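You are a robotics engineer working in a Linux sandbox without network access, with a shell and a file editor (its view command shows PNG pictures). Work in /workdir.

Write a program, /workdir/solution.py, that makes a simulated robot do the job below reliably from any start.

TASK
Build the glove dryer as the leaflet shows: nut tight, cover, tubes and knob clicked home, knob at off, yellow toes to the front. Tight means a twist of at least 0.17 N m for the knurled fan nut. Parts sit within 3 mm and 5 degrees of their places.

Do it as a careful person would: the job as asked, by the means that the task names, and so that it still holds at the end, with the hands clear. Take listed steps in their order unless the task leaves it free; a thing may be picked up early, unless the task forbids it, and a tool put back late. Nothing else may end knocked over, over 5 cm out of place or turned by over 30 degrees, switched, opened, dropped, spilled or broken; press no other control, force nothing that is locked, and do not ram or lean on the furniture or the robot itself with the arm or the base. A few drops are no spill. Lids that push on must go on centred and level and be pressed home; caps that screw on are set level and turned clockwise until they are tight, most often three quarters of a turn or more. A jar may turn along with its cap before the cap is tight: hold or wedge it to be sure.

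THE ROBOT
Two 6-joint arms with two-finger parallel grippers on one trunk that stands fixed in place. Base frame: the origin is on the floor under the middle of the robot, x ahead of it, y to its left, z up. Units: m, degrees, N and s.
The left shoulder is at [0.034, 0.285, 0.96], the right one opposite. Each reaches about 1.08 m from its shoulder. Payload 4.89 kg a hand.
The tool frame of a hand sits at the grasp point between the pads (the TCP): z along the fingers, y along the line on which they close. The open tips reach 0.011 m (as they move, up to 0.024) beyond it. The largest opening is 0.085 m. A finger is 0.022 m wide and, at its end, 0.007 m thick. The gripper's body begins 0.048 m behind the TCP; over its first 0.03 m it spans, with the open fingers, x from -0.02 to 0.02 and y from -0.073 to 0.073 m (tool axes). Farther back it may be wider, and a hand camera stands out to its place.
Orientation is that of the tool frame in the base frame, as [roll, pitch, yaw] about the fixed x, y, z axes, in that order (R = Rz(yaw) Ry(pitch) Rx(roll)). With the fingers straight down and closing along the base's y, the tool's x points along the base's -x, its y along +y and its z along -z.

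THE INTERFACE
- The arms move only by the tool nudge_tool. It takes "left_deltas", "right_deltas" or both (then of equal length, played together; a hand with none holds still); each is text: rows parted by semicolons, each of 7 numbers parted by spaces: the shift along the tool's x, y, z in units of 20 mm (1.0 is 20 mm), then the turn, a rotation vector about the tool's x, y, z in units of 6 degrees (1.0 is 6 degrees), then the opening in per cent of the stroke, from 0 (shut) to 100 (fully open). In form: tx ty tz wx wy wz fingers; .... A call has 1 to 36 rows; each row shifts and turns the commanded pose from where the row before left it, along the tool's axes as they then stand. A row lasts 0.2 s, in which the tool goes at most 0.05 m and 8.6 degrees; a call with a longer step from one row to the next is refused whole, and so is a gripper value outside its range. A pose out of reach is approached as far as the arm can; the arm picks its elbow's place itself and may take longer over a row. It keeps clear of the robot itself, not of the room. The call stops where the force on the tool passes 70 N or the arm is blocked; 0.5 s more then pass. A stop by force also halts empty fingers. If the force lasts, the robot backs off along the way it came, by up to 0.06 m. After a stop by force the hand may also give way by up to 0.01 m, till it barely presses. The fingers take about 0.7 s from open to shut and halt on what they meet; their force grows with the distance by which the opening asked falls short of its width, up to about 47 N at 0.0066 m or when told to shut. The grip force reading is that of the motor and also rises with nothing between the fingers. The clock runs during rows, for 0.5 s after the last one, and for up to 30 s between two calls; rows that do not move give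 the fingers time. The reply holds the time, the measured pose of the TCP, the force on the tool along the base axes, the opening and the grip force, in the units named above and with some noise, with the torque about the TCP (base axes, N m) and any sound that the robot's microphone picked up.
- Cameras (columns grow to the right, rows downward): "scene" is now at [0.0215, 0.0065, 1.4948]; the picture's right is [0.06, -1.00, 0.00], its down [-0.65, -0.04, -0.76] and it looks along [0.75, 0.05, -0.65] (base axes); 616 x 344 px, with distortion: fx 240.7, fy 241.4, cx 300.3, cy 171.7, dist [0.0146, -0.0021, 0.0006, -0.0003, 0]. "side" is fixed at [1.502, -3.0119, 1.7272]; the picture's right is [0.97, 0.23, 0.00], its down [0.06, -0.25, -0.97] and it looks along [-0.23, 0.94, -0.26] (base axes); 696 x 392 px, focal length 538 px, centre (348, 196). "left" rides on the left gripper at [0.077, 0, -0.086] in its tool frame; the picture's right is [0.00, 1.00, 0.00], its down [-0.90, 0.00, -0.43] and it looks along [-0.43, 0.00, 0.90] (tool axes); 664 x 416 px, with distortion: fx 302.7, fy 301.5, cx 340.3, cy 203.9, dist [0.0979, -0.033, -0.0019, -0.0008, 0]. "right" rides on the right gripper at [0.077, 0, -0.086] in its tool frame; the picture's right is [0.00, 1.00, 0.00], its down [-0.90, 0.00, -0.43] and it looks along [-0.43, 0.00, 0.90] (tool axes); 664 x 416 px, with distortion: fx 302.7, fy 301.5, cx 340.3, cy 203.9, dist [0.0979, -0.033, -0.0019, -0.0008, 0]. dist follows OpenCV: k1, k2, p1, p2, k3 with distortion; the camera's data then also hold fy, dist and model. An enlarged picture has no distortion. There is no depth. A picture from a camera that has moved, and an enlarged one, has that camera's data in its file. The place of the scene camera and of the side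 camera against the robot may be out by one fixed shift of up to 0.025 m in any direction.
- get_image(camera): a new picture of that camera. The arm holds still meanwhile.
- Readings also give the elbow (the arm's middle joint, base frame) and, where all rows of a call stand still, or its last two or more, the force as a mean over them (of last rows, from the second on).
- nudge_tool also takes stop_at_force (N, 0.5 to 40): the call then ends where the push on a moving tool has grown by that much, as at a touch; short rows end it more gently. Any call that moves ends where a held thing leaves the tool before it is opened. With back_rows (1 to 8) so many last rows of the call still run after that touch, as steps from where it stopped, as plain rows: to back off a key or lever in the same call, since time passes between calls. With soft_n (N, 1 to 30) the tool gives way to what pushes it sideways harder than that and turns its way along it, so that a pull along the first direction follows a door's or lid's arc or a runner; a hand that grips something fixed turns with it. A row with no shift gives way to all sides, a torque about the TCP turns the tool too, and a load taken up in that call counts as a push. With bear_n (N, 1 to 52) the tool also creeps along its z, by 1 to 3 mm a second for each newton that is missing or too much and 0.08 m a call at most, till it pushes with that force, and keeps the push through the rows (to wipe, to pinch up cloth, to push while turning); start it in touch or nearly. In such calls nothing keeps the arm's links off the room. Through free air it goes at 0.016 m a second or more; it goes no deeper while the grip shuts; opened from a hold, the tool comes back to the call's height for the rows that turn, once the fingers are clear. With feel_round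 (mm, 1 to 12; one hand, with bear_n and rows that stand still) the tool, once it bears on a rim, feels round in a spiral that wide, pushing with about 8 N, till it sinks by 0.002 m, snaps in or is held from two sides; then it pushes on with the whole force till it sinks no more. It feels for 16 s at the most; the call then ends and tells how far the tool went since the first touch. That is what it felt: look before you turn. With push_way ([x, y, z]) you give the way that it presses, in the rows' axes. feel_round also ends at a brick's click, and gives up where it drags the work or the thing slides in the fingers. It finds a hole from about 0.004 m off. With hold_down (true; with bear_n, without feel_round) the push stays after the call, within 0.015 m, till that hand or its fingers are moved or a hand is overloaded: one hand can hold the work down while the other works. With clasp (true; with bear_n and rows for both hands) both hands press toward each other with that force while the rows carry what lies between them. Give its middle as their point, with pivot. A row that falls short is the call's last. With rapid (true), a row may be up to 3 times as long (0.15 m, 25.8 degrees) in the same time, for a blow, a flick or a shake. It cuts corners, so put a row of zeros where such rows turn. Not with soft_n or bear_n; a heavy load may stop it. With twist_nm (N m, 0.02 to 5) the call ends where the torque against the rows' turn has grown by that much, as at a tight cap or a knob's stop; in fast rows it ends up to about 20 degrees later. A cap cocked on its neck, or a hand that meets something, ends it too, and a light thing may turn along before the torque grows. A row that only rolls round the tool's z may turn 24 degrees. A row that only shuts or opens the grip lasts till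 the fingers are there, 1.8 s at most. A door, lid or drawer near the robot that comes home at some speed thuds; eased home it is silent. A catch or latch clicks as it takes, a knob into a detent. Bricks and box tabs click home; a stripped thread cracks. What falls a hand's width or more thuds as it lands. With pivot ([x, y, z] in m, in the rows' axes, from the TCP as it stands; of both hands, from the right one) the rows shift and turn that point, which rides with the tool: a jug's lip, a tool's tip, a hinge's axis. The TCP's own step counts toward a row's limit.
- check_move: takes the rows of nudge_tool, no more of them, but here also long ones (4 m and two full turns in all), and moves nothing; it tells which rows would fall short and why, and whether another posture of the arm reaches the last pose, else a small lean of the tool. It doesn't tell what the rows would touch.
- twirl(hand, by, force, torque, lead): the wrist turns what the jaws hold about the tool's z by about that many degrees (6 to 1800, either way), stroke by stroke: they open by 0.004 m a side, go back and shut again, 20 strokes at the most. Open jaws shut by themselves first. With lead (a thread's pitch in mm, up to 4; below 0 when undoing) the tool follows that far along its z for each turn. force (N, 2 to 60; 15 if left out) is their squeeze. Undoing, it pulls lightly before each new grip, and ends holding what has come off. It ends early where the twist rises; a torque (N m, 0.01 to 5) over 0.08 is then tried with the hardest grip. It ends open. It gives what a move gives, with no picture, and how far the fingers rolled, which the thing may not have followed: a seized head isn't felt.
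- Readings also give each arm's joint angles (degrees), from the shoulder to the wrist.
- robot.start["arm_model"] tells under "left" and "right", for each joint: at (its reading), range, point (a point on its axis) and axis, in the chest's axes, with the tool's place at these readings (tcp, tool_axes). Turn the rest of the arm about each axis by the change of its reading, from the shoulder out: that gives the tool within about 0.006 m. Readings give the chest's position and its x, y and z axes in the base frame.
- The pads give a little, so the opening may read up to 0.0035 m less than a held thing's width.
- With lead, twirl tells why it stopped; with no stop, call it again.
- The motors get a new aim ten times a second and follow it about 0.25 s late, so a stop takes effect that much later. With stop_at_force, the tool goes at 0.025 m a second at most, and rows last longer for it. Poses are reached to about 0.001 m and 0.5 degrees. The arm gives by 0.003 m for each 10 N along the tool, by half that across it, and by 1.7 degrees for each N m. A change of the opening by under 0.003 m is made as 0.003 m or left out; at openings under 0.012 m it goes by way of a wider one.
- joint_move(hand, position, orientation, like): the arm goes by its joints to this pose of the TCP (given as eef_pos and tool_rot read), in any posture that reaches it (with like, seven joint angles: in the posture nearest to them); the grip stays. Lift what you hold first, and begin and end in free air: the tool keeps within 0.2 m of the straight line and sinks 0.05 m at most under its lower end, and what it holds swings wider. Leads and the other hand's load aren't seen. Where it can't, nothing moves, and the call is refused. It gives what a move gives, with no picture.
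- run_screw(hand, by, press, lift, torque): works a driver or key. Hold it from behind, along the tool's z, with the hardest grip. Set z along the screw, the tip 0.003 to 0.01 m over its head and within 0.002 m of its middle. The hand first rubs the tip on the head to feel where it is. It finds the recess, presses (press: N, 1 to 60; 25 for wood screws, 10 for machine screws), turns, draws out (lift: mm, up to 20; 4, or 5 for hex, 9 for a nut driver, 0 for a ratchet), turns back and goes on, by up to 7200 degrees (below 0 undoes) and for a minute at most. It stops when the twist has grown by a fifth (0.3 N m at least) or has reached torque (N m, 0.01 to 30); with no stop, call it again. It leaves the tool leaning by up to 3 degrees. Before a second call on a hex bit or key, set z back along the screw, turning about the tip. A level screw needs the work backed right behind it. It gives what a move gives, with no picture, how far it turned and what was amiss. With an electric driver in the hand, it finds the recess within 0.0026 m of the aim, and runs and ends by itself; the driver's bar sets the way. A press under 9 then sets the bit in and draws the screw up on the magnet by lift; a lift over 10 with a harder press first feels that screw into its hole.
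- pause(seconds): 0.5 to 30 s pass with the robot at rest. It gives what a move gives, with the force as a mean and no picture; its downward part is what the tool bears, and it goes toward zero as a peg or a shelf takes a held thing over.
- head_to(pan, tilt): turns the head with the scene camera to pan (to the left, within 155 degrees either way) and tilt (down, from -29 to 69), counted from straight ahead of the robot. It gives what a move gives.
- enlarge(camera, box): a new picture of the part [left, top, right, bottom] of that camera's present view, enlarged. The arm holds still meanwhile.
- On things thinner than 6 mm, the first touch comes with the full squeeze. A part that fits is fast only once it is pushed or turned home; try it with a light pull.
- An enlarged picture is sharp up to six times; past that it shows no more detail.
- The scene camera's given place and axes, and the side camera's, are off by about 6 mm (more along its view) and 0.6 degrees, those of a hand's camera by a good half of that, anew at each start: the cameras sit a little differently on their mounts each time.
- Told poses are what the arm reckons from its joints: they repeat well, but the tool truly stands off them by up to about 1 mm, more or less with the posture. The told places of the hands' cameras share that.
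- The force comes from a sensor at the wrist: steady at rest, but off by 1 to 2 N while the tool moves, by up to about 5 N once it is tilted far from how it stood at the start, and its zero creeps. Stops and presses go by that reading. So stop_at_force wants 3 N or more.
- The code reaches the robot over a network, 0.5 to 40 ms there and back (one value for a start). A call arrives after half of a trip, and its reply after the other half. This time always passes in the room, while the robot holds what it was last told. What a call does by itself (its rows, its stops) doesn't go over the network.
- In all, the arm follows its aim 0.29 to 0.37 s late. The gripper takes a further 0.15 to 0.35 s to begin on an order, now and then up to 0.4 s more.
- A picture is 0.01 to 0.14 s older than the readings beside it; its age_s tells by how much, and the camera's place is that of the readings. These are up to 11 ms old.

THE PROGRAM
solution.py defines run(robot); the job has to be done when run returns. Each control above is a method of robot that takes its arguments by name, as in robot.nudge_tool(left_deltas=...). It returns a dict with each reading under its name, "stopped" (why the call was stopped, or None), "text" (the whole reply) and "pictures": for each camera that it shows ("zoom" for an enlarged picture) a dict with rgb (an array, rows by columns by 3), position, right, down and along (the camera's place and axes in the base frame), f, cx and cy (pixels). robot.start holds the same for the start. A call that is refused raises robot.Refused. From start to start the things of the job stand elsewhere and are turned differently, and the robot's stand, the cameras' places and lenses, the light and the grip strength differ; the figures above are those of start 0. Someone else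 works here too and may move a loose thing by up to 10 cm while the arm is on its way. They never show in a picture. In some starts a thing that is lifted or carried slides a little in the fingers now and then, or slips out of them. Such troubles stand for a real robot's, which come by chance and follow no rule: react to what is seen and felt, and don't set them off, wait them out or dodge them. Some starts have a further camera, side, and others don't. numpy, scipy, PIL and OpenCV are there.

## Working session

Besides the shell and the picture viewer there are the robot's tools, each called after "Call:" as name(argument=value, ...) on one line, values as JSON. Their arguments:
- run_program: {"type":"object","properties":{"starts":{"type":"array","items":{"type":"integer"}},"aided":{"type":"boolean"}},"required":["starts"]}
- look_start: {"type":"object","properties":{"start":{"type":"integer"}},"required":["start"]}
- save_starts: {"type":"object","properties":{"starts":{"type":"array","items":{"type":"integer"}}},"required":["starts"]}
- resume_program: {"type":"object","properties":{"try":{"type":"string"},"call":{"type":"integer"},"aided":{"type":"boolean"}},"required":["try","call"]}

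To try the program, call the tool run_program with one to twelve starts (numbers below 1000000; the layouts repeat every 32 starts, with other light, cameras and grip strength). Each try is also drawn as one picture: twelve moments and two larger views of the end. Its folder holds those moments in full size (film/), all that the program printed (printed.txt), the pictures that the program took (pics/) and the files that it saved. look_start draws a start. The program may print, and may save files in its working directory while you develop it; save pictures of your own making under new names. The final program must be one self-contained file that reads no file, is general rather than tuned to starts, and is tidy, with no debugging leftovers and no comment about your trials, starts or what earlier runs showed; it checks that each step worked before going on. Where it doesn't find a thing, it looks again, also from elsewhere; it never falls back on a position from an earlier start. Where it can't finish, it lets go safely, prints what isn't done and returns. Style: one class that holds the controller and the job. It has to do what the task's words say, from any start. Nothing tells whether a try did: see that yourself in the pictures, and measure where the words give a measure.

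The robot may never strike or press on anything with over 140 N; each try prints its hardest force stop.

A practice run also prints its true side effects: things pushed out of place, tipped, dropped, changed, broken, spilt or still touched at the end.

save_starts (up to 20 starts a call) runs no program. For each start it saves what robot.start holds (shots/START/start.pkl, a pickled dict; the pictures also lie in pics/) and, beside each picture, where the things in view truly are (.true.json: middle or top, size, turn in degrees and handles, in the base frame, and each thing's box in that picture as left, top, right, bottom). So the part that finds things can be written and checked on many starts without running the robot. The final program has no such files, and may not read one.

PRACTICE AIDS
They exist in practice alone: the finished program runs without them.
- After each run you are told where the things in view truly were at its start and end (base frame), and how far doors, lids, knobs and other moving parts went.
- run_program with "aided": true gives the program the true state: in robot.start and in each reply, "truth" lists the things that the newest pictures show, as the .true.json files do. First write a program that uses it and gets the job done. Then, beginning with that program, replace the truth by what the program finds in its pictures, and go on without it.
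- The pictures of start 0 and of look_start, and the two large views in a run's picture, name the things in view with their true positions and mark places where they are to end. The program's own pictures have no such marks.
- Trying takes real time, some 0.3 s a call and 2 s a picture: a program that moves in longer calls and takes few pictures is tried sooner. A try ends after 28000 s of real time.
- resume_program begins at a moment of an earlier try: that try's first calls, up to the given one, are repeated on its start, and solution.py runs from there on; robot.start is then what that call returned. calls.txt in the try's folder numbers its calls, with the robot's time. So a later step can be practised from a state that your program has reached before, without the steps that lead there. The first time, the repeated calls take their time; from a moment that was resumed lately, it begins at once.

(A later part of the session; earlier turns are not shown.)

```bash
cd /workdir && sed -n 520,660p src/f_job.py && cat src/e_plan.py
```

```text
    # ----- The job -----------------------------------------------------------------------

    def most_hemmed_in(self, places):
        """Of the open places, the one that would be hardest to get at once the others are filled."""
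        def loss(place):
            now, later = (site_options(self.scene(filled=filled), place, self.base).costs.min()
                          for filled in ([], [other for other in places if other is not place]))
            return min(later, 50) - 0.9 * min(now, 50)

        return max(places, key=loss) if len(places) > 1 else places[0]

    def move_aside(self, part):
        place = next(place for place in self.open_places() if place.kind is part.kind)
        return plan_move(self.scene(part), part, place, self.base, by_way_of_table=True)

    def rescue_move(self, move):
        """A move that fetches a part which would be hard to reach after that move, or None."""
        for part in self.parts:
            if part is not move.part and norm((part.pose - self.base)[:2, 3]) < 0.35:
                now, later = (options(self.scene(part, move.part, filled=filled), part.kind, part.pose[None]).costs.min()
                              for filled in ([], [move.place]))
                if later > now + 4:
                    rescue = self.move_aside(part)
                    if np.isfinite(rescue.cost):
                        return rescue
        return None

    def clearing_move(self, part):
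        """A move that takes away a neighbour which keeps the hands from this part, or None."""
        def free(*without):
            return np.isfinite(options(self.scene(part, *without), part.kind, part.pose[None]).costs.min())

        for other in sorted(self.parts, key=lambda other: norm((other.pose - part.pose)[:2, 3]))[1:6]:
            if not free() and free(other):
                move = self.move_aside(other)
                if np.isfinite(move.cost):
                    return move
        return None

    def next_move(self, step):
        place = self.most_hemmed_in([place for place in step if not place.filled])
        parts = [part for part in self.parts if part.kind is place.kind]
        if not parts:
            raise Lost(f"no {place.kind.name} is in sight")
        best = min((plan_move(self.scene(part), part, place, self.base) for part in parts), key=lambda move: move.cost)
        if np.isfinite(best.cost):
            return best.place and self.rescue_move(best) or best
        for part in parts:
            move = self.clearing_move(part)
            if move:
                return move
        raise Lost(f"no {place.kind.name} can be brought to its place")

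    def carry_out(self, move):
        """Make a move; a grip with which it fails is less favoured from then on."""
        try:
            self.pick(move)
            if move.place:
                self.install(move.place, move.end)
            else:
                self.set_down(move.end)
        except Setback:
            move.grip.penalty += 0.7
            raise

    def free_hands(self):
        """After a setback: draw the hands away from what they are near, and put the load back where it came from."""
        if self.load:
            hand, origin = self.load.hand, self.load.origin
            above = raised(hand, self.aim[hand], min(self.aim[hand][2, 3] + 0.03, SURVEY_HEIGHT))
            if origin is not None and self.pull_to(hand, above):
                self.set_down(origin)
            else:
                self.let_go()
            return
        for hand in HANDS:
            if self.aim[hand][2, 3] < SURVEY_HEIGHT - 0.06:
                self.move({hand: raised(hand, self.aim[hand] @ shift(0, 0, -0.05), 0)}, 0.012, guard=15)

    def do_step(self, step):
        """Fill and check the places of one step, getting over setbacks on the way."""
        setbacks, tidy = 0, True
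        for _ in range(20 + 10 * len(step)):
            if all(place.checked for place in step):
                return
            try:
                if not tidy:
                    self.free_hands()
                    tidy = True
                if not self.up_to_date:
                    self.survey()
                unchecked = [place for place in self.places if place.filled and not place.checked]
                if unchecked:
                    self.secure(unchecked[0])
                else:
                    self.carry_out(self.next_move(step))
            except Setback as trouble:
                print("trying again, as", trouble)
                setbacks, tidy = setbacks + 1, False
                self.up_to_date &= not isinstance(trouble, Lost)
                if setbacks > 6 + len(step):
                    break
        raise Stuck("too many tries have failed")

    def withdraw(self):
        """Leave the hands empty and clear of the work."""
        for _ in range(3):
            try:
                if self.load:
                    self.free_hands()
                for hand in HANDS if self.table else ():
                    self.park(hand)
                return
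            except Setback as trouble:
                print("withdrawing:", trouble)

    def build(self):
        try:
            for step in self.steps:
                self.do_step(step)
            # What a later step may have brushed against is checked once more.
            for place in self.places:
                place.checked, place.mends = place.kind not in (KNOB, CARTRIDGE, GLOVE, BOOT), 0
            self.up_to_date = False
            self.do_step(self.places)
            print("the glove dryer is built")
        except Stuck as reason:
            print(f"stopped, as {reason}; not done:", ", ".join(place.kind.name for place in self.places if not place.checked))
        self.withdraw()


def run(robot):
    GloveDryer(robot).build()


# --------------------------------------------------------------------------------------
# Planning grips and routes. A scene has the map of the table and the lumps that stand on it.
# --------------------------------------------------------------------------------------

CLUTTER_HEIGHT, LEAFLET_HEIGHT, LEAFLET_LEAN = 0.065, 0.31, 0.2
ARM_RADIUS, MOVE_COST = 0.058, 2.5


def room_at(scene, points, radii=0.0):
    """The room between balls and the things on the table. Unknown clutter never quite rules a place out."""
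    height = points[..., 2] - scene.table.height
    leaflet = np.maximum(cell_values(scene.table.leaflet, points) + LEAFLET_LEAN * height, height - LEAFLET_HEIGHT)
    clutter = np.maximum(cell_values(scene.table.clutter, points), height - CLUTTER_HEIGHT)
    return np.minimum(np.minimum(distance_to(scene.lumps, points), leaflet) - radii, np.maximum(clutter - radii, 3 * MM))


def clearances(scene, tools, chains, balls):
    """For each tool pose the room left round the finger ends, and round the rest of the hand and arm."""
    forearm = [share * chains[:, 0] + (1 - share) * chains[:, 1] for share in (0.2, 0.4, 0.7)]
    centres = np.concatenate([apply(tools, balls[..., :3]), chains, np.stack(forearm, 1)], 1)
    radii = np.concatenate([np.broadcast_to(balls[..., 3], (len(tools), balls.shape[-2])),
                            np.full((len(tools), 7), ARM_RADIUS)], 1)
    over_table = centres[..., 2] - radii - scene.table.height
    # The finger ends may come closer to what is under them than to what is beside them.
    centres[:, :FINGER_BALLS, 2] += 5 * MM
    room = room_at(scene, centres, radii)
    fingers = np.where(over_table[:, :FINGER_BALLS] > 0.5 * MM, room[:, :FINGER_BALLS], 0)
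    return fingers.min(1), np.minimum(room, over_table)[:, FINGER_BALLS:].min(1)


def shortfall(values, enough, scale):
    return (np.maximum(enough - values, 0) / scale) ** 2


def tool_costs(scene, hand, tools, holds, lift):
    """How awkward it is to come to each tool pose with its grip and to lift from there; infinite if it can't be done."""
    backs = np.array([(0, grip.clear / 2, grip.clear, grip.back) for grip in holds]).T
    stations = np.concatenate([[shift(0, 0, lift) @ tools], tools @ shift(0, 0, -backs)])
    joints, usable, chains = solve_arm(hand, stations)
    costs, usable = np.full(len(tools), np.inf), np.flatnonzero(usable[:-1].all(0))
    if len(usable):
        balls, joints = np.stack([holds[k].balls for k in usable]), joints[0, usable]
        fingers, body = np.min([clearances(scene, at[usable], chain[usable], balls) for at, chain in zip(stations, chains)], 0)
        cost = (((180 - lean(tools[usable])) / 35) ** 2 + shortfall(joints[:, 2], 28, 12) + 0.001 * np.abs(joints[:, 5])
                + shortfall(-np.abs(joints[:, 5]), -150, 25) + shortfall(-np.abs(joints[:, 4] - 90), -45, 15)
                + shortfall(fingers, 7 * MM, 2.5 * MM) + shortfall(body, 18 * MM, 7 * MM))
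        costs[usable] = np.where((fingers > 1.5 * MM) & (body > 2 * MM), cost, np.inf)
    return costs


def grip_costs(scene, hand, part_kind, holds, poses, lift, as_it_is=False):
    """For each pose of a part and each grip: how awkward it is, and which of the part's spins suits it best."""
    alike = poses[:, None] @ part_kind.spins[:1 if as_it_is else None]
    grip_poses = np.stack([grip.pose for grip in holds])
    jaws_slope, fingers_slope = (alike[..., 2, :3] @ grip_poses[:, :3, axis].T for axis in (1, 2))
    costs = np.full(jaws_slope.shape, np.inf)
    sensible = np.argwhere((np.abs(jaws_slope) < (0.9 if as_it_is else 0.4)) & (fingers_slope < -0.15))
    for first in range(0, len(sensible), 2000):
        pose, spin, grip = sensible[first:first + 2000].T
        costs[pose, spin, grip] = tool_costs(scene, hand, alike[pose, spin] @ grip_poses[grip], [holds[k] for k in grip], lift)
    return costs.min(1), costs.argmin(1)


def options(scene, part_kind, poses, lift=0.014, holds=None):
    """grip_costs for these holds or all of a kind's grips, with the left hand and then with the right one."""
    holds = holds or part_kind.grips
    both = [grip_costs(scene, hand, part_kind, holds, poses, lift) for hand in HANDS]
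    costs, spins = (np.concatenate(halves, 1) for halves in zip(*both))
    return Record(poses=poses, costs=costs + [grip.penalty for grip in holds * 2], spins=spins)


def best_hold(scene, part_kind, holds, poses, lift):
    """The hand and grip that suit a part best at all of these poses, and its first pose spun to suit; or None."""
    found = options(scene, part_kind, np.stack(poses), lift, holds)
    choice = np.argmin(found.costs.sum(0))
    if np.isinf(found.costs[:, choice]).any():
        return None
    return HANDS[choice // len(holds)], holds[choice % len(holds)], poses[0] @ part_kind.spins[found.spins[0, choice]]


def site_options(scene, place, base):
    found = options(scene, place.kind, (base @ place.pose)[None], place.travel + 5 * MM)
    if place.kind is NUT:
        found.costs[:, [lean(grip.pose) < 177 for grip in NUT.grips * 2]] = np.inf
    return found


def resting_places(scene, part_kind, rest, count):
    """Poses in that rest on free spots of the table that both arms reach as well as may be."""
    points = grid_points(scene.table.height + 0.01)[::4, ::4].reshape(-1, 3)
    room = np.minimum(room_at(scene, points), cell_values(scene.table.edge, points) - 0.01)
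    room -= norm(apply(rest.pose, part_kind.mesh.corners)[:, :2]).max()
    farther = np.maximum(*(norm((points - ARM_ROOT * [1, side, 1])[:, :2]) for side in (-1, 1)))
    worth = np.where(room > 0.012, 3 * np.minimum(room, 0.06) - np.maximum(farther, 0.78), -np.inf)
    spots = []
    while len(spots) < count and np.isfinite(worth.max()):
        spots.append(shift(*points[np.argmax(worth), :2], scene.table.height))
        worth[norm(points - spots[-1][:3, 3]) < 0.07] = -np.inf
    return (np.reshape(spots, (-1, 1, 4, 4)) @ turn("z", np.arange(0, rest.period or 1, 30)) @ rest.pose).reshape(-1, 4, 4)


def plan_move(scene, part, place, base, by_way_of_table=False):
    """The first move on the easiest way to bring a part to its place: straight there, or to a new grip."""
    part_kind = part.kind
    states = [options(scene, part_kind, part.pose[None], part.lift), site_options(scene, place, base)]
    least = states[0].costs.min() + states[1].costs.min() + MOVE_COST
    move = first_move(part_kind, states, by_way_of_table)
    for rest, count in zip(part_kind.rests[:3], (6, 3, 3)):
        if move.cost > least + MOVE_COST * (1 if rest is part_kind.rests[0] else 1.8) and abs(lean(rest.pose) - 180) > 1:
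            states.append(options(scene, part_kind, resting_places(scene, part_kind, rest, count)))
            move = first_move(part_kind, states, by_way_of_table)
    move.part, move.place = part, place if move.final else None
    return move


def first_move(part_kind, states, by_way_of_table):
    """The first link of the cheapest chain of grips that leads from the first state to the second."""
    poses, costs, spins = (np.concatenate([vars(state)[name] for state in states]) for name in ("poses", "costs", "spins"))
    shared = costs[:, np.isfinite(costs).sum(0) > 1]
    links = np.array([(row + shared).min(1, initial=np.inf) for row in shared]) + MOVE_COST
    links[:, 0] = np.inf
    if by_way_of_table:
        links[0, 1] = np.inf
    to_go = np.where(np.arange(len(costs)) == 1, 0, np.inf)
    for _ in range(3):
        to_go = np.minimum(to_go, (links + to_go).min(1))
    target = np.argmin(links[0] + to_go)
    choice = np.argmin(costs[0] + costs[target])
    hand, grip = divmod(choice, len(part_kind.grips))
    start, end = (poses[state] @ part_kind.spins[spins[state, choice]] for state in (0, target))
    return Record(cost=links[0, target] + to_go[target], hand=HANDS[hand], grip=part_kind.grips[grip],
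                  start=start, end=end, final=target == 1)


def raised(hand, pose, height, pull=0.0):
    """The pose lifted to that height and drawn toward the shoulder, by more if the reach calls for it."""
    inward = unit((as_right_arm(hand, shift(*ARM_ROOT))[:3, 3] - pose[:3, 3])[:2])
    pulls = pull + np.arange(0, 0.3, 0.004)
    poses = shift(pulls * inward[0], pulls * inward[1], max(height - pose[2, 3], 0)) @ pose
    return poses[np.argmax(solve_arm(hand, poses)[0][:, 2] > 12)]


def plan_route(scene, hand, start, goal, opening, cargo):
    """Poses to pass from start to goal, and the least room on the way. cargo: points of a held part."""
    balls = hand_balls(opening)

    def room_along(tools):
        _, usable, chains = solve_arm(hand, tools)
        room = np.minimum(*clearances(scene, tools, chains, balls))
        if len(cargo):
            points = apply(tools, cargo)
            room = np.minimum(room, np.minimum(room_at(scene, points), points[..., 2] - scene.table.height).min(1))
        usable[[0, -1]] = True
        return np.where(usable, room, -1.0)

    routes = [[start, goal]] + [
        [start, raised(hand, start, scene.table.height + height, pull), raised(hand, goal, scene.table.height + height, pull), goal]
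        for height in (0.12, 0.17, 0.22, 0.28, 0.34, 0.42)[0 if len(cargo) else 2:] for pull in (0.0, 0.07, 0.2)]
    best = None
    for route in routes:
        legs = [(first, second) for first, second in zip(route, route[1:]) if not np.allclose(first, second)]
        tools = np.concatenate([start[None]] + [
            blend(hand, *leg, np.linspace(0, 1, 2 + int(leg_length(hand, *leg) / 0.015))[1:]) for leg in legs])
        room = room_along(tools)
        gone = np.r_[0, np.cumsum(norm(np.diff(tools[:, :3, 3], axis=0)))]
        wanted = np.minimum(0.03, np.minimum(room[0] + 0.25 * gone, room[-1] + 0.25 * (gone[-1] - gone)))
        cost = gone[-1] + 0.05 * len(legs) + 0.1 * shortfall(room, wanted, 5 * MM).max() + 5 * (room.min() < 0)
        if best is None or cost < best.cost:
            best = Record(cost=cost, vias=route[1:-1], room=(room - np.minimum(wanted, 0)).min())
        if np.all(room >= np.maximum(wanted - 1 * MM, 0)):
            break
    return best


def leg_length(hand, start, end):
    """How far the hand's outer parts travel between two poses."""
    turns = np.abs(np.subtract(*solve_arm(hand, np.stack([start, end]))[0][:, 3:])).sum()
    return norm(end[:3, 3] - start[:3, 3]) + 0.08 * np.radians(turns)


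def outer_points(part_kind, pose):
    """A few points that span a part, for keeping it clear while it is carried."""
    ways = turn("z", np.arange(0, 360, 45))[:, :3, 0]
    points = []
    for place, (half_x, half_y, half_z, rounding) in lumps_at(pose, part_kind.lumps):
        round_about = np.sign(ways.round(3)) * [half_x - rounding, half_y - rounding, 0] + rounding * ways
        points += [apply(place, round_about + [0, 0, z]) for z in np.linspace(-half_z, half_z, 2 + int(half_z / 0.025))]
    return np.concatenate(points)
```

```bash
cd /workdir && cat src/d_find.py
```

```text
# --------------------------------------------------------------------------------------
# Finding parts in pictures
# --------------------------------------------------------------------------------------

TABLE_GUESS = 0.74
CELL, LAYER = 4 * MM, 8 * MM
GRID_CORNER, GRID_SIZE = np.array([0.3, -0.7]), (250, 350)


def ramp(values, zero, one):
    return np.clip((values - zero) / (one - zero), 0, 1)


def tones(rgb):
    """Each pixel's hue (degrees), depth of colour (0 to 1) and brightness (0 to 255)."""
    hue, _, value = cv2.split(cv2.cvtColor(rgb.astype(np.float32), cv2.COLOR_RGB2HSV))
    return hue, (value - rgb.min(-1)) / (value + 25), value


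def colour_maps(rgb):
    """How well each pixel suits each paint (0 to 255), judged against the table's wood and the glare on it."""
    hue, depth, value = tones(rgb)
    woody = (np.abs(hue - 38) < 14) & (depth > 0.17) & (depth < 0.55) & (value > 130)
    wood = [38, 0.35, 200]
    if woody.mean() > 0.08:
        woody &= depth * value > 0.65 * np.percentile((depth * value)[woody], 90)
        wood = [np.median(channel[woody]) for channel in (hue, depth, value)]
    near_hue, near_depth, near_value = tones(cv2.medianBlur(rgb, 61))
    glare = (near_value > wood[2] - 10) & (near_depth < wood[1]) & (np.abs(near_hue - wood[0] - 10) < 22)
    ground_hue = np.where(glare, np.maximum(near_hue, wood[0]), wood[0])
    ground_depth = np.where(glare, np.maximum(near_depth, 0.4 * wood[1]), wood[1])

    def hues(middle, half):
        return ramp(np.abs(wrap(hue - middle)), half + 3, half - 3)

    vivid = ramp(depth - ground_depth, 0.08, 0.22)
    green = hues(130, 55) * ramp(depth, 0.05, 0.11)
    blue = hues(212, 23) * ramp(depth, 0.15, 0.3)
    plain = ramp(depth / wood[1], 0.8, 0.45) * (1 - green)
    washed_out = glare * ramp(np.abs(depth - near_depth), 0.1, 0.05) * ramp(depth, 0.04, 0.08) * (value > 240)
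    maps = dict(green=green, blue=blue, plain=plain,
                purple=hues(292, 42) * ramp(depth, 0.1, 0.2),
                orange=hues((ground_hue - 1) / 2, (ground_hue - 1) / 2) * vivid,
                yellow=np.maximum(hues(wood[0] + 15, 20) * vivid, hues(wood[0] + 22, 12) * ramp(depth, 0.12, 0.25) * (1 - washed_out)),
                red=hues(0, 16) * ramp(depth, 0.1, 0.3),
                dark=ramp(value / wood[2], 0.6, 0.4) * ramp(depth, 0.5, 0.3) * (1 - green),
                wood=np.maximum(hues(wood[0], 14) * (1 - plain) * (1 - vivid) * ramp(value / wood[2], 0.3, 0.5), washed_out))
    return {paint: (255 * suits).astype(np.uint8) for paint, suits in maps.items()}


def make_view(picture, hand, tool, opening):
    """A hand camera's picture, prepared for fitting. Its pose is the told one until it is calibrated."""
    told = shift(*picture["position"])
    told[:3, :3] = Rotation.from_matrix(np.stack([picture[axis] for axis in ("right", "down", "along")], -1)).as_matrix()
    rgb = np.ascontiguousarray(picture["rgb"])
    pyramid = {1: cv2.GaussianBlur(rgb, (0, 0), 0.6), 2: cv2.pyrDown(rgb)}
    for step in (4, 8):
        pyramid[step] = cv2.pyrDown(pyramid[step // 2])
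    return Record(hand=hand, tool=tool, opening=opening, told=told, pose=told, pyramid=pyramid, colours=colour_maps(pyramid[2]),
                  focal=picture["f"], centre=np.array([picture["cx"], picture["cy"]]) - 0.5,
                  size=np.array(rgb.shape[1::-1]), fingers=apply(inverse(told) @ tool, finger_screens(opening)))


def screens_in(view, things):
    """The triangles that the fingers and these things (mesh, pose) turn toward a camera."""
    posed = [(mesh, inverse(view.pose) @ pose) for mesh, pose in things]
    return np.concatenate([view.fingers] + [apply(pose, mesh.triangles[facing(mesh, pose)]) for mesh, pose in posed])


def paint_match(mesh, pose, sightings):
    """How well the colours in the pictures suit the mesh's paints, each paint counting alike."""
    suits = {}
    for sighting in sightings:
        view, place = sighting.view, inverse(sighting.view.pose) @ pose
        front = facing(mesh, place)
        walls = np.concatenate([apply(place, mesh.triangles[front]), sighting.screens])
        for paint in set(mesh.paints[front]) & set(view.colours):
            points = apply(place, surface_points(mesh, np.flatnonzero(front & (mesh.paints == paint)), 40)[0])
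            pixels = project(view, points)
            pixels = pixels[in_sight(view, pixels) & ~covered(points, walls)]
            if len(pixels):
                suits.setdefault(paint, []).extend(sample(view.colours[paint], pixels / 2) / 255)
    return np.mean([np.mean(values) for values in suits.values()]) if suits else 0.0


def locate(mesh, pose, views, spread, steps, hiding=(), frame=None, count=160):
    """Refine a mesh's pose. spread is its doubt along and about the frame's axes (mm, degrees) and in size (%)."""
    centre = shift(*mesh.centre)
    frame = shift(*(pose @ centre)[:3, 3]) if frame is None else frame

    def pose_at(values):
        return frame @ twist(values) @ inverse(frame) @ pose

    def sighting(view):
        seen_from = inverse(view.pose)
        return Record(mesh=mesh, view=view, screens=screens_in(view, hiding), place=lambda values: (
            seen_from @ pose_at(values) @ centre @ np.diag([1 + values[6]] * 3 + [1]) @ inverse(centre)))

    sightings = [sighting(view) for view in views]
    result = fit(sightings, np.maximum(spread, 0.01) * [MM, MM, MM, 1, 1, 1, 0.01], steps, count)
    result.pose = pose_at(result.values)
    result.match = paint_match(mesh, result.pose, sightings)
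    result.score = result.support * (0.3 + 0.7 * result.match)
    return result


def turn_to_mark(pose, views):
    """The knob's pose turned so that its red mark lies where the pictures show it."""
    poses = pose @ turn("z", np.arange(0, 360, 6))
    mark = np.array([(0, along, 16) for along in (5, 7, 9, 11)]) * MM
    redness = sum(sample(view.colours["red"], project(view, apply(inverse(view.pose) @ poses, mark)) / 2).sum(1)
                  for view in views)
    return poses[np.argmax(redness + np.roll(redness, 1) + np.roll(redness, -1))] if redness.max() > 200 else pose


def trim_to_mark(pose, view, hiding):
    """The knob's pose turned so that its mark runs as it does in a much enlarged view."""
    result = locate(KNOB_MARK, pose, [view], [0.7, 0.7, 0, 0, 0, 4, 3], (8, 4, 4, 2, 2), hiding)
    return pose @ turn("z", result.values[5]) if result.score > 0.5 and result.seen > 30 else pose


def best_views(views, mesh, pose, count):
    """The views that show most of a mesh, and show it largest."""
    def worth(view):
        points = apply(inverse(view.pose) @ pose, mesh.corners[::7])
        share = in_sight(view, project(view, points)).mean()
        return (share > 0.3) * share ** 2 * view.focal / norm(points).mean()

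    return [view for view in sorted(views, key=worth, reverse=True)[:count] if worth(view) > 0]


def seen_from_above(view, paint, height):
    """A colour map laid on the grid at that height, and which cells the picture covers."""
    grid = inverse(view.pose) @ shift(*GRID_CORNER, height)
    lens = np.array([[view.focal, 0, view.centre[0]], [0, view.focal, view.centre[1]], [0, 0, 2]])
    warp = lens @ np.stack([grid[:3, 0] * CELL, grid[:3, 1] * CELL, grid[:3, 3]], -1)
    both = cv2.merge([view.colours[paint], np.full_like(view.colours[paint], 255)])
    laid = cv2.warpPerspective(both, warp, GRID_SIZE, flags=cv2.INTER_LINEAR | cv2.WARP_INVERSE_MAP)
    xs, ys = (np.arange(size, dtype=np.float32) for size in GRID_SIZE)
    ahead = (warp[2, 0] * xs + warp[2, 2]) + (warp[2, 1] * ys)[:, None] > 0
    return laid[..., 0] * ahead / np.float32(255), laid[..., 1] * ahead / np.float32(255)


def colour_layer(views, paint, height):
    """For each cell at that height, the share of the views that show this paint there."""
    suits, seen = np.zeros((2, *GRID_SIZE[::-1]), np.float32)
    for view in views:
        more_suits, more_seen = seen_from_above(view, paint, height)
        suits += more_suits
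        seen += more_seen
    return suits / (seen + 0.4)


def likely_poses(part_kind, rest, top, count):
    """Poses on a level top at which the part's surface has its colour and the air round it has not."""
    mesh = part_kind.mesh
    corners = apply(rest.pose, mesh.corners)
    span = int((norm(corners[:, :2]).max() + 10 * MM) / CELL)
    heights = np.arange(LAYER / 2, corners[:, 2].max() + 10 * MM, LAYER)
    z, y, x = np.meshgrid(heights, *[np.arange(-span, span + 1) * CELL] * 2, indexing="ij")
    shown = (mesh.paints == part_kind.colour) & (mesh.normals @ rest.pose[2, :3] > -0.3)
    points, normals = surface_points(mesh, np.flatnonzero(shown), 3000)
    yaws = np.arange(0, rest.period or 1, 15)
    scores = []
    for yaw in yaws:
        pose = turn("z", yaw) @ rest.pose
        cells = np.floor(apply(pose, points - 2 * MM * normals) / [CELL, CELL, LAYER] + [span + 0.5, span + 0.5, 0])
        weights = np.zeros(x.shape, np.float32)
        np.add.at(weights, tuple(np.maximum(cells.T[::-1], 0).astype(int)), 1 / len(points))
        around = np.abs(distance_to(lumps_at(pose, part_kind.lumps), np.stack([x, y, z], -1)) - 7 * MM) < 4 * MM
        weights -= around / around.sum()
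        scores.append(sum(cv2.filter2D(top.layer(part_kind.colour, level), -1, kernel)
                          for level, kernel in enumerate(weights)))
    best, best_yaw = np.max(scores, 0) * top.free, yaws[np.argmax(scores, 0)]
    rows, columns = np.nonzero((best >= cv2.dilate(best, np.ones((9, 9)))) & (best > max(0.06, 0.35 * best.max())))
    return [shift(*GRID_CORNER + CELL * np.array([columns[k], rows[k]]), top.height)
            @ turn("z", best_yaw[rows[k], columns[k]]) @ rest.pose
            for k in np.argsort(-best[rows, columns])[:count]]


def level_top(views, height, paint, free=True):
    """A level top of that paint, with the colours seen in the layers over it and the cells where a part may rest."""
    layer = functools.lru_cache(40)(lambda colour, level: colour_layer(views, colour, height + (level + 0.5) * LAYER))
    return Record(height=height, layer=layer, free=free, bare=colour_layer(views, paint, height))


def find_base(views, dryer):
    """The base, with what is built onto it so far, in the views of a survey; None if it is not seen."""
    rest, table = Record(pose=np.eye(4), period=180), level_top(views, TABLE_GUESS, "wood")
    fits = [locate(dryer, pose @ turn("z", yaw), best_views(views, BASE.mesh, pose, 10),
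                   [10, 10, 3, 0, 0, 5, 0], (8, 8, 4, 4, 2, 2), count=300)
            for pose in likely_poses(BASE, rest, table, 1) for yaw in (0, 180)]
    best = max(fits, key=lambda result: result.support, default=None)
    return best if best and best.support > 0.25 else None


def calibrate(base_views, pad_views, base):
    """The base's pose, and how each hand's camera sits on its mount, from views of the base and the finger pads."""
    mounts = {hand: np.eye(4) for hand in HANDS}

    def base_at(values):
        return base @ twist(np.r_[values[:3], 0, 0, values[3]])

    def mount_at(values, hand):
        return mounts[hand] @ twist(values[4 + 6 * HANDS.index(hand):][:6])

    def sighting(view, mesh, screens, pose_at):
        return Record(mesh=mesh, view=view, screens=screens,
                      place=lambda values: inverse(view.told @ mount_at(values, view.hand)) @ pose_at(values))

    of_base = [sighting(view, BASE.mesh, view.fingers, base_at) for view in base_views]
    of_pads = [sighting(view, finger_pads(view.opening), view.fingers[:0], lambda _, view=view: view.tool) for view in pad_views]
    for sightings, steps in ((of_base, (8, 4, 2, 2)), (of_base + of_pads, (4, 2, 2, 1, 1))):
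        values = fit(sightings, [5 * MM] * 3 + [2] + ([3 * MM] * 3 + [0.4] * 3) * 2, steps, 400).values
        base, mounts = base_at(values), {hand: mount_at(values, hand) for hand in HANDS}
    return base, mounts


def cell_values(grid, points):
    """What a map of the table holds under these points."""
    columns, rows = np.moveaxis(np.rint((points[..., :2] - GRID_CORNER) / CELL).astype(int), -1, 0)
    return grid[np.clip(rows, 0, GRID_SIZE[1] - 1), np.clip(columns, 0, GRID_SIZE[0] - 1)]


def fence(points, margin):
    """Evenly spaced points on a line that runs round these flat points at that distance."""
    ways = turn("z", np.arange(0, 361, 15))[:, :2, 0]
    posts = points[np.argmax(points @ ways.T, 0)] + margin * ways
    along = np.r_[0, np.cumsum(norm(np.diff(posts, axis=0)))]
    return np.stack([np.interp(np.linspace(0, along[-1], 60), along, posts[:, k]) for k in (0, 1)], -1)


def stands_out(part_kind, pose, views):
    """The share of what lies just outside a part's outline that has another colour than the part."""
    alike = [1.0]
    for view in views:
        pixels = fence(project(view, apply(inverse(view.pose) @ pose, part_kind.mesh.corners)), 5)
        alike.extend(sample(view.colours[part_kind.colour], pixels / 2)[in_sight(view, pixels)] / 255)
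    return 1 - np.mean(alike)


def loose(part_kind, pose, wobble=0, lift=0.014):
    """A loose part. wobble is the doubt about its lean (degrees), lift how far it has to rise to be free."""
    return Record(kind=part_kind, pose=pose, wobble=wobble, lift=lift, score=0.0)


def doubt_about(part):
    """The spread for locating a loose part near where it is believed to be."""
    turns = part.kind.period or 10 < lean(part.pose) < 170
    return [3, 3, part.wobble / 2, part.wobble, part.wobble, 6 * bool(turns), 1.5]


def find_parts(views, places, dryer, known, doubted, anywhere):
    """A loose part for each of these places. Those known are looked for where they were.

    The others are looked for as parts are laid out on a table or, with anywhere, also fallen over or on
    the dryer. A find counts for less where a close look has failed to show such a part (doubted).
    """
    found, missing = [], [place.kind for place in places]

    def accept(candidates):
        candidates = list(candidates)
        for part, other in itertools.product(candidates, doubted):
            if part.kind is other.kind and norm((part.pose - other.pose)[:3, 3]) < 8 * MM:
                part.score *= 0.7
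        for part in sorted(candidates, key=lambda part: -part.score * (1.15 if part.kind is LONG_TUBE else 1)):
            index = next((k for k, other in enumerate(missing) if other is part.kind), None)
            if part.score > 0.25 and index is not None and not any(overlap(part, other) for other in found):
                found.append(part)
                del missing[index]

    accept(examine(part, views, dryer) for part in known)
    height = dryer.pose[2, 3]
    over_table, over_deck = (distance_to(dryer.lumps, grid_points(height + up * MM)) for up in (10, DECK + 10))
    tops = [level_top(views, height, "wood", over_table > 5 * MM)]
    if anywhere and missing:
        tops.append(level_top(views, height + DECK * MM, "green", (over_table < 0) & (over_deck > 3 * MM)))
    guesses = []
    for part_kind in {entry.name: entry for entry in missing}.values():
        rests = part_kind.rests if anywhere or part_kind in (SHORT_TUBE, LONG_TUBE) else part_kind.rests[:1]
        for top, rest in itertools.product(tops, rests):
            for pose in likely_poses(part_kind, rest, top, 30):
                ground = cell_values(top.bare, fence(apply(pose, part_kind.mesh.corners)[:, :2], 12 * MM))
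                trust = ramp(np.mean(ground > 0.2), 0.25, 0.65) if top is tops[0] else 0.9
                guesses.append((loose(part_kind, pose, rest.wobble), trust * (1 if rest is rests[0] else 0.95)))
        guesses += [(loose(part_kind, dryer.pose @ place.pose @ shift(0, 0, up), 4, place.travel + 0.012), 0.95)
                    for place in places if anywhere and place.kind is part_kind for up in (0, place.travel)]
    accept(examine(part, views, dryer, trust) for part, trust in guesses
           if trust > 0.4 and not any(overlap(part, other) for other in found))
    return found


def nearby(pose):
    """A pose and others round it, from which a fit may get past a shadow or a wrong edge."""
    ways = 8 * MM * turn("z", np.arange(0, 360, 60))[:, :2, 0]
    return [pose, *shift(*ways.T) @ pose]


def examine(part, views, dryer, trust=1.0):
    """A part fitted to the views of a survey, near a pose at which it may rest."""
    part_kind, pose, mesh, hiding = part.kind, part.pose, part.kind.mesh, [(dryer.mesh, dryer.pose)]
    views, starts = best_views(views, mesh, pose, 6), [pose]
    if part_kind is BOOT and not 10 < lean(pose) < 170:
        starts = pose @ turn("z", np.arange(0, 360, 30))
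    elif mesh.centre[2] > 35 * MM and 45 < lean(pose) < 135 and stands_out(part_kind, pose, views) > 0.5:
        starts = pose @ shift(0, 0, np.arange(-24, 25, 12) * MM)
    spread = np.multiply(doubt_about(part), [1.3] * 6 + [0])
    result = max((locate(mesh, start, views, spread, (2, 2), hiding, count=80) for start in starts),
                 key=lambda result: result.score * stands_out(part_kind, result.pose, views))
    if part_kind.colour not in ("plain", "dark") and result.match > 0.3 and result.support < 0.7:
        result = max((locate(mesh, start, views, spread, (2, 2), hiding, count=80) for start in nearby(result.pose)),
                     key=lambda result: result.support * result.score)
    if result.match > 0.2:
        pose = turn_to_mark(result.pose, views) if part_kind is KNOB else result.pose
        result = locate(mesh, pose, views, doubt_about(part), (1, 1), hiding, count=80)
    found = loose(part_kind, result.pose, part.wobble, part.lift)
    found.score = result.score * trust * min(1.0, result.seen / 60) * ramp(stands_out(part_kind, result.pose, views), 0.2, 0.9)
    return found


def best_fit(mesh, starts, views, spread, **options):
    return max((locate(mesh, start, views, spread, (2, 2, 1, 1), count=200, **options) for start in starts),
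               key=lambda result: result.score)


def find_in_hand(part_kind, pose, view):
    """A held part, which may have slid down or swung round between the pads."""
    mesh, pinch = part_kind.mesh_in_hand, view.tool @ shift(0, 0, 0.015)
    across = unit(np.cross(pinch[:3, 1], UP))
    frame = pinch.copy()
    frame[:3, :3] = np.stack([across, np.cross(UP, across), UP], -1)
    slides = shift(0, 0, -np.arange(0, min(0.04, 1.6 * mesh.centre[2]), 0.006)) @ pose
    best = best_fit(mesh, [pose], [view], [1.2, 0.5, 0, 0.3, 0.3, 0.3, 3], frame=frame)
    slid = best_fit(mesh, slides, [view], [0.7, 0.5, 3, 0.3, 2, 0.3, 3], frame=frame)
    change = inverse(frame) @ slid.pose @ inverse(pose) @ frame
    if (change[2, 3] < -2.5 * MM or lean(change) > 4.5) and slid.score > max(best.score + 0.06, 0.35):
        best = slid
    if best.score < 0.4:
        swings = pinch @ turn("y", [-40, -30, -20, -10, 10, 20, 30, 40]) @ inverse(pinch)
        swung = best_fit(mesh, (swings[:, None] @ slides[::2]).reshape(-1, 4, 4), [view], [3, 0.5, 3, 0.3, 4, 0.3, 1], frame=frame)
        if swung.score > max(best.score + 0.12, 0.42):
            best = swung
    return best


def find_at_place(place, dryer, views, close_up):
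    """A part at its place on the dryer, with how far it is beside and above it (m), leans and is turned (degrees)."""
    part_kind, pose, hiding = place.kind, dryer.pose @ place.pose, [(dryer.mesh, dryer.pose)]
    mesh, spread = part_kind.mesh, [0.8, 0.8, 3, 1, 1, 5 * bool(part_kind.period), 3]
    starts = pose @ shift(0, 0, np.arange(0, 0.001 if place.fast else place.travel + 0.004, 0.006))
    if part_kind is KNOB:
        starts = [turn_to_mark(start, views) for start in starts]
    best = best_fit(mesh, starts, views, spread, hiding=hiding)
    if close_up:
        best.pose = trim_to_mark(best.pose, close_up, hiding)
    if part_kind in (GLOVE, BOOT) and best.score < 0.45:
        best = best_fit(mesh, [best.pose, *pose @ turn("z", np.arange(15, part_kind.period, 15))], views, spread, hiding=hiding)
    miss = inverse(pose) @ best.pose
    offset = apply(miss, [mesh.centre])[0] - mesh.centre
    best.beside, best.above, best.leans = norm(offset[:2]), offset[2], lean(miss)
    best.turned = wrap(heading(miss[:3, 0]), part_kind.period) if part_kind in (KNOB, GLOVE, BOOT) else 0.0
    return best


def overlap(first, second):
    def reaches_into(part, other):
        core = (part.kind.mesh.corners + part.kind.mesh.centre) / 2
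        return distance_to(lumps_at(other.pose, other.kind.lumps), apply(part.pose, core)).min() < 0

    return reaches_into(first, second) or reaches_into(second, first)


def grid_points(height):
    rows, columns = np.indices(GRID_SIZE[::-1])
    return np.stack([*(GRID_CORNER + CELL * np.stack([columns, rows], -1)).transpose(2, 0, 1), 0 * rows + height], -1)


def distance_map(region):
    """The distance from each cell to a region of cells; below zero inside it."""
    inside, outside = (cv2.distanceTransform(cells.astype(np.uint8), cv2.DIST_L2, 5) for cells in (region, ~region))
    return np.clip((outside - inside) * CELL, -1, 1)


def largest_patch(cells):
    count, labels, facts, _ = cv2.connectedComponentsWithStats(cells.astype(np.uint8))
    return labels == 1 + np.argmax(facts[1:, cv2.CC_STAT_AREA]) if count > 1 else cells


def wide_patches(cells, width):
    return cv2.morphologyEx(cells.astype(np.uint8), cv2.MORPH_OPEN, np.ones((width, width))) > 0


def hull_of(cells):
    return cv2.fillConvexPoly(np.zeros(cells.shape, np.uint8), cv2.convexHull(np.argwhere(cells)[:, ::-1]), 1) > 0


def map_table(views, height, known):
    """Distances to the table's edge, to low things that are not among the known lumps, and to the leaflet."""
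    wood, above = colour_layer(views, "wood", height), colour_layer(views, "wood", height + 0.04)
    gaps = distance_to(known, grid_points(height + 0.008))
    surely_top, maybe_top = (hull_of(largest_patch(wide_patches(cv2.blur(wood, (3, 3)) > share, 5)) | (gaps < -0.004))
                             for share in (0.7, 0.45))
    strange = gaps > 0.02
    ahead = grid_points(height)[..., 0]
    hidden = wide_patches(strange & (cv2.blur(wood, (5, 5)) < 0.3), 11)
    behind_work = maybe_top & (ahead > ahead[surely_top].mean() - 0.1)
    leaflet = hidden & (distance_map(largest_patch(wide_patches(hidden & behind_work, 7))) < 0.15)
    return Record(height=height, edge=distance_map(~surely_top), leaflet=distance_map(leaflet),
                  clutter=distance_map(wide_patches(strange & maybe_top & (above < 0.25), 2)))
```

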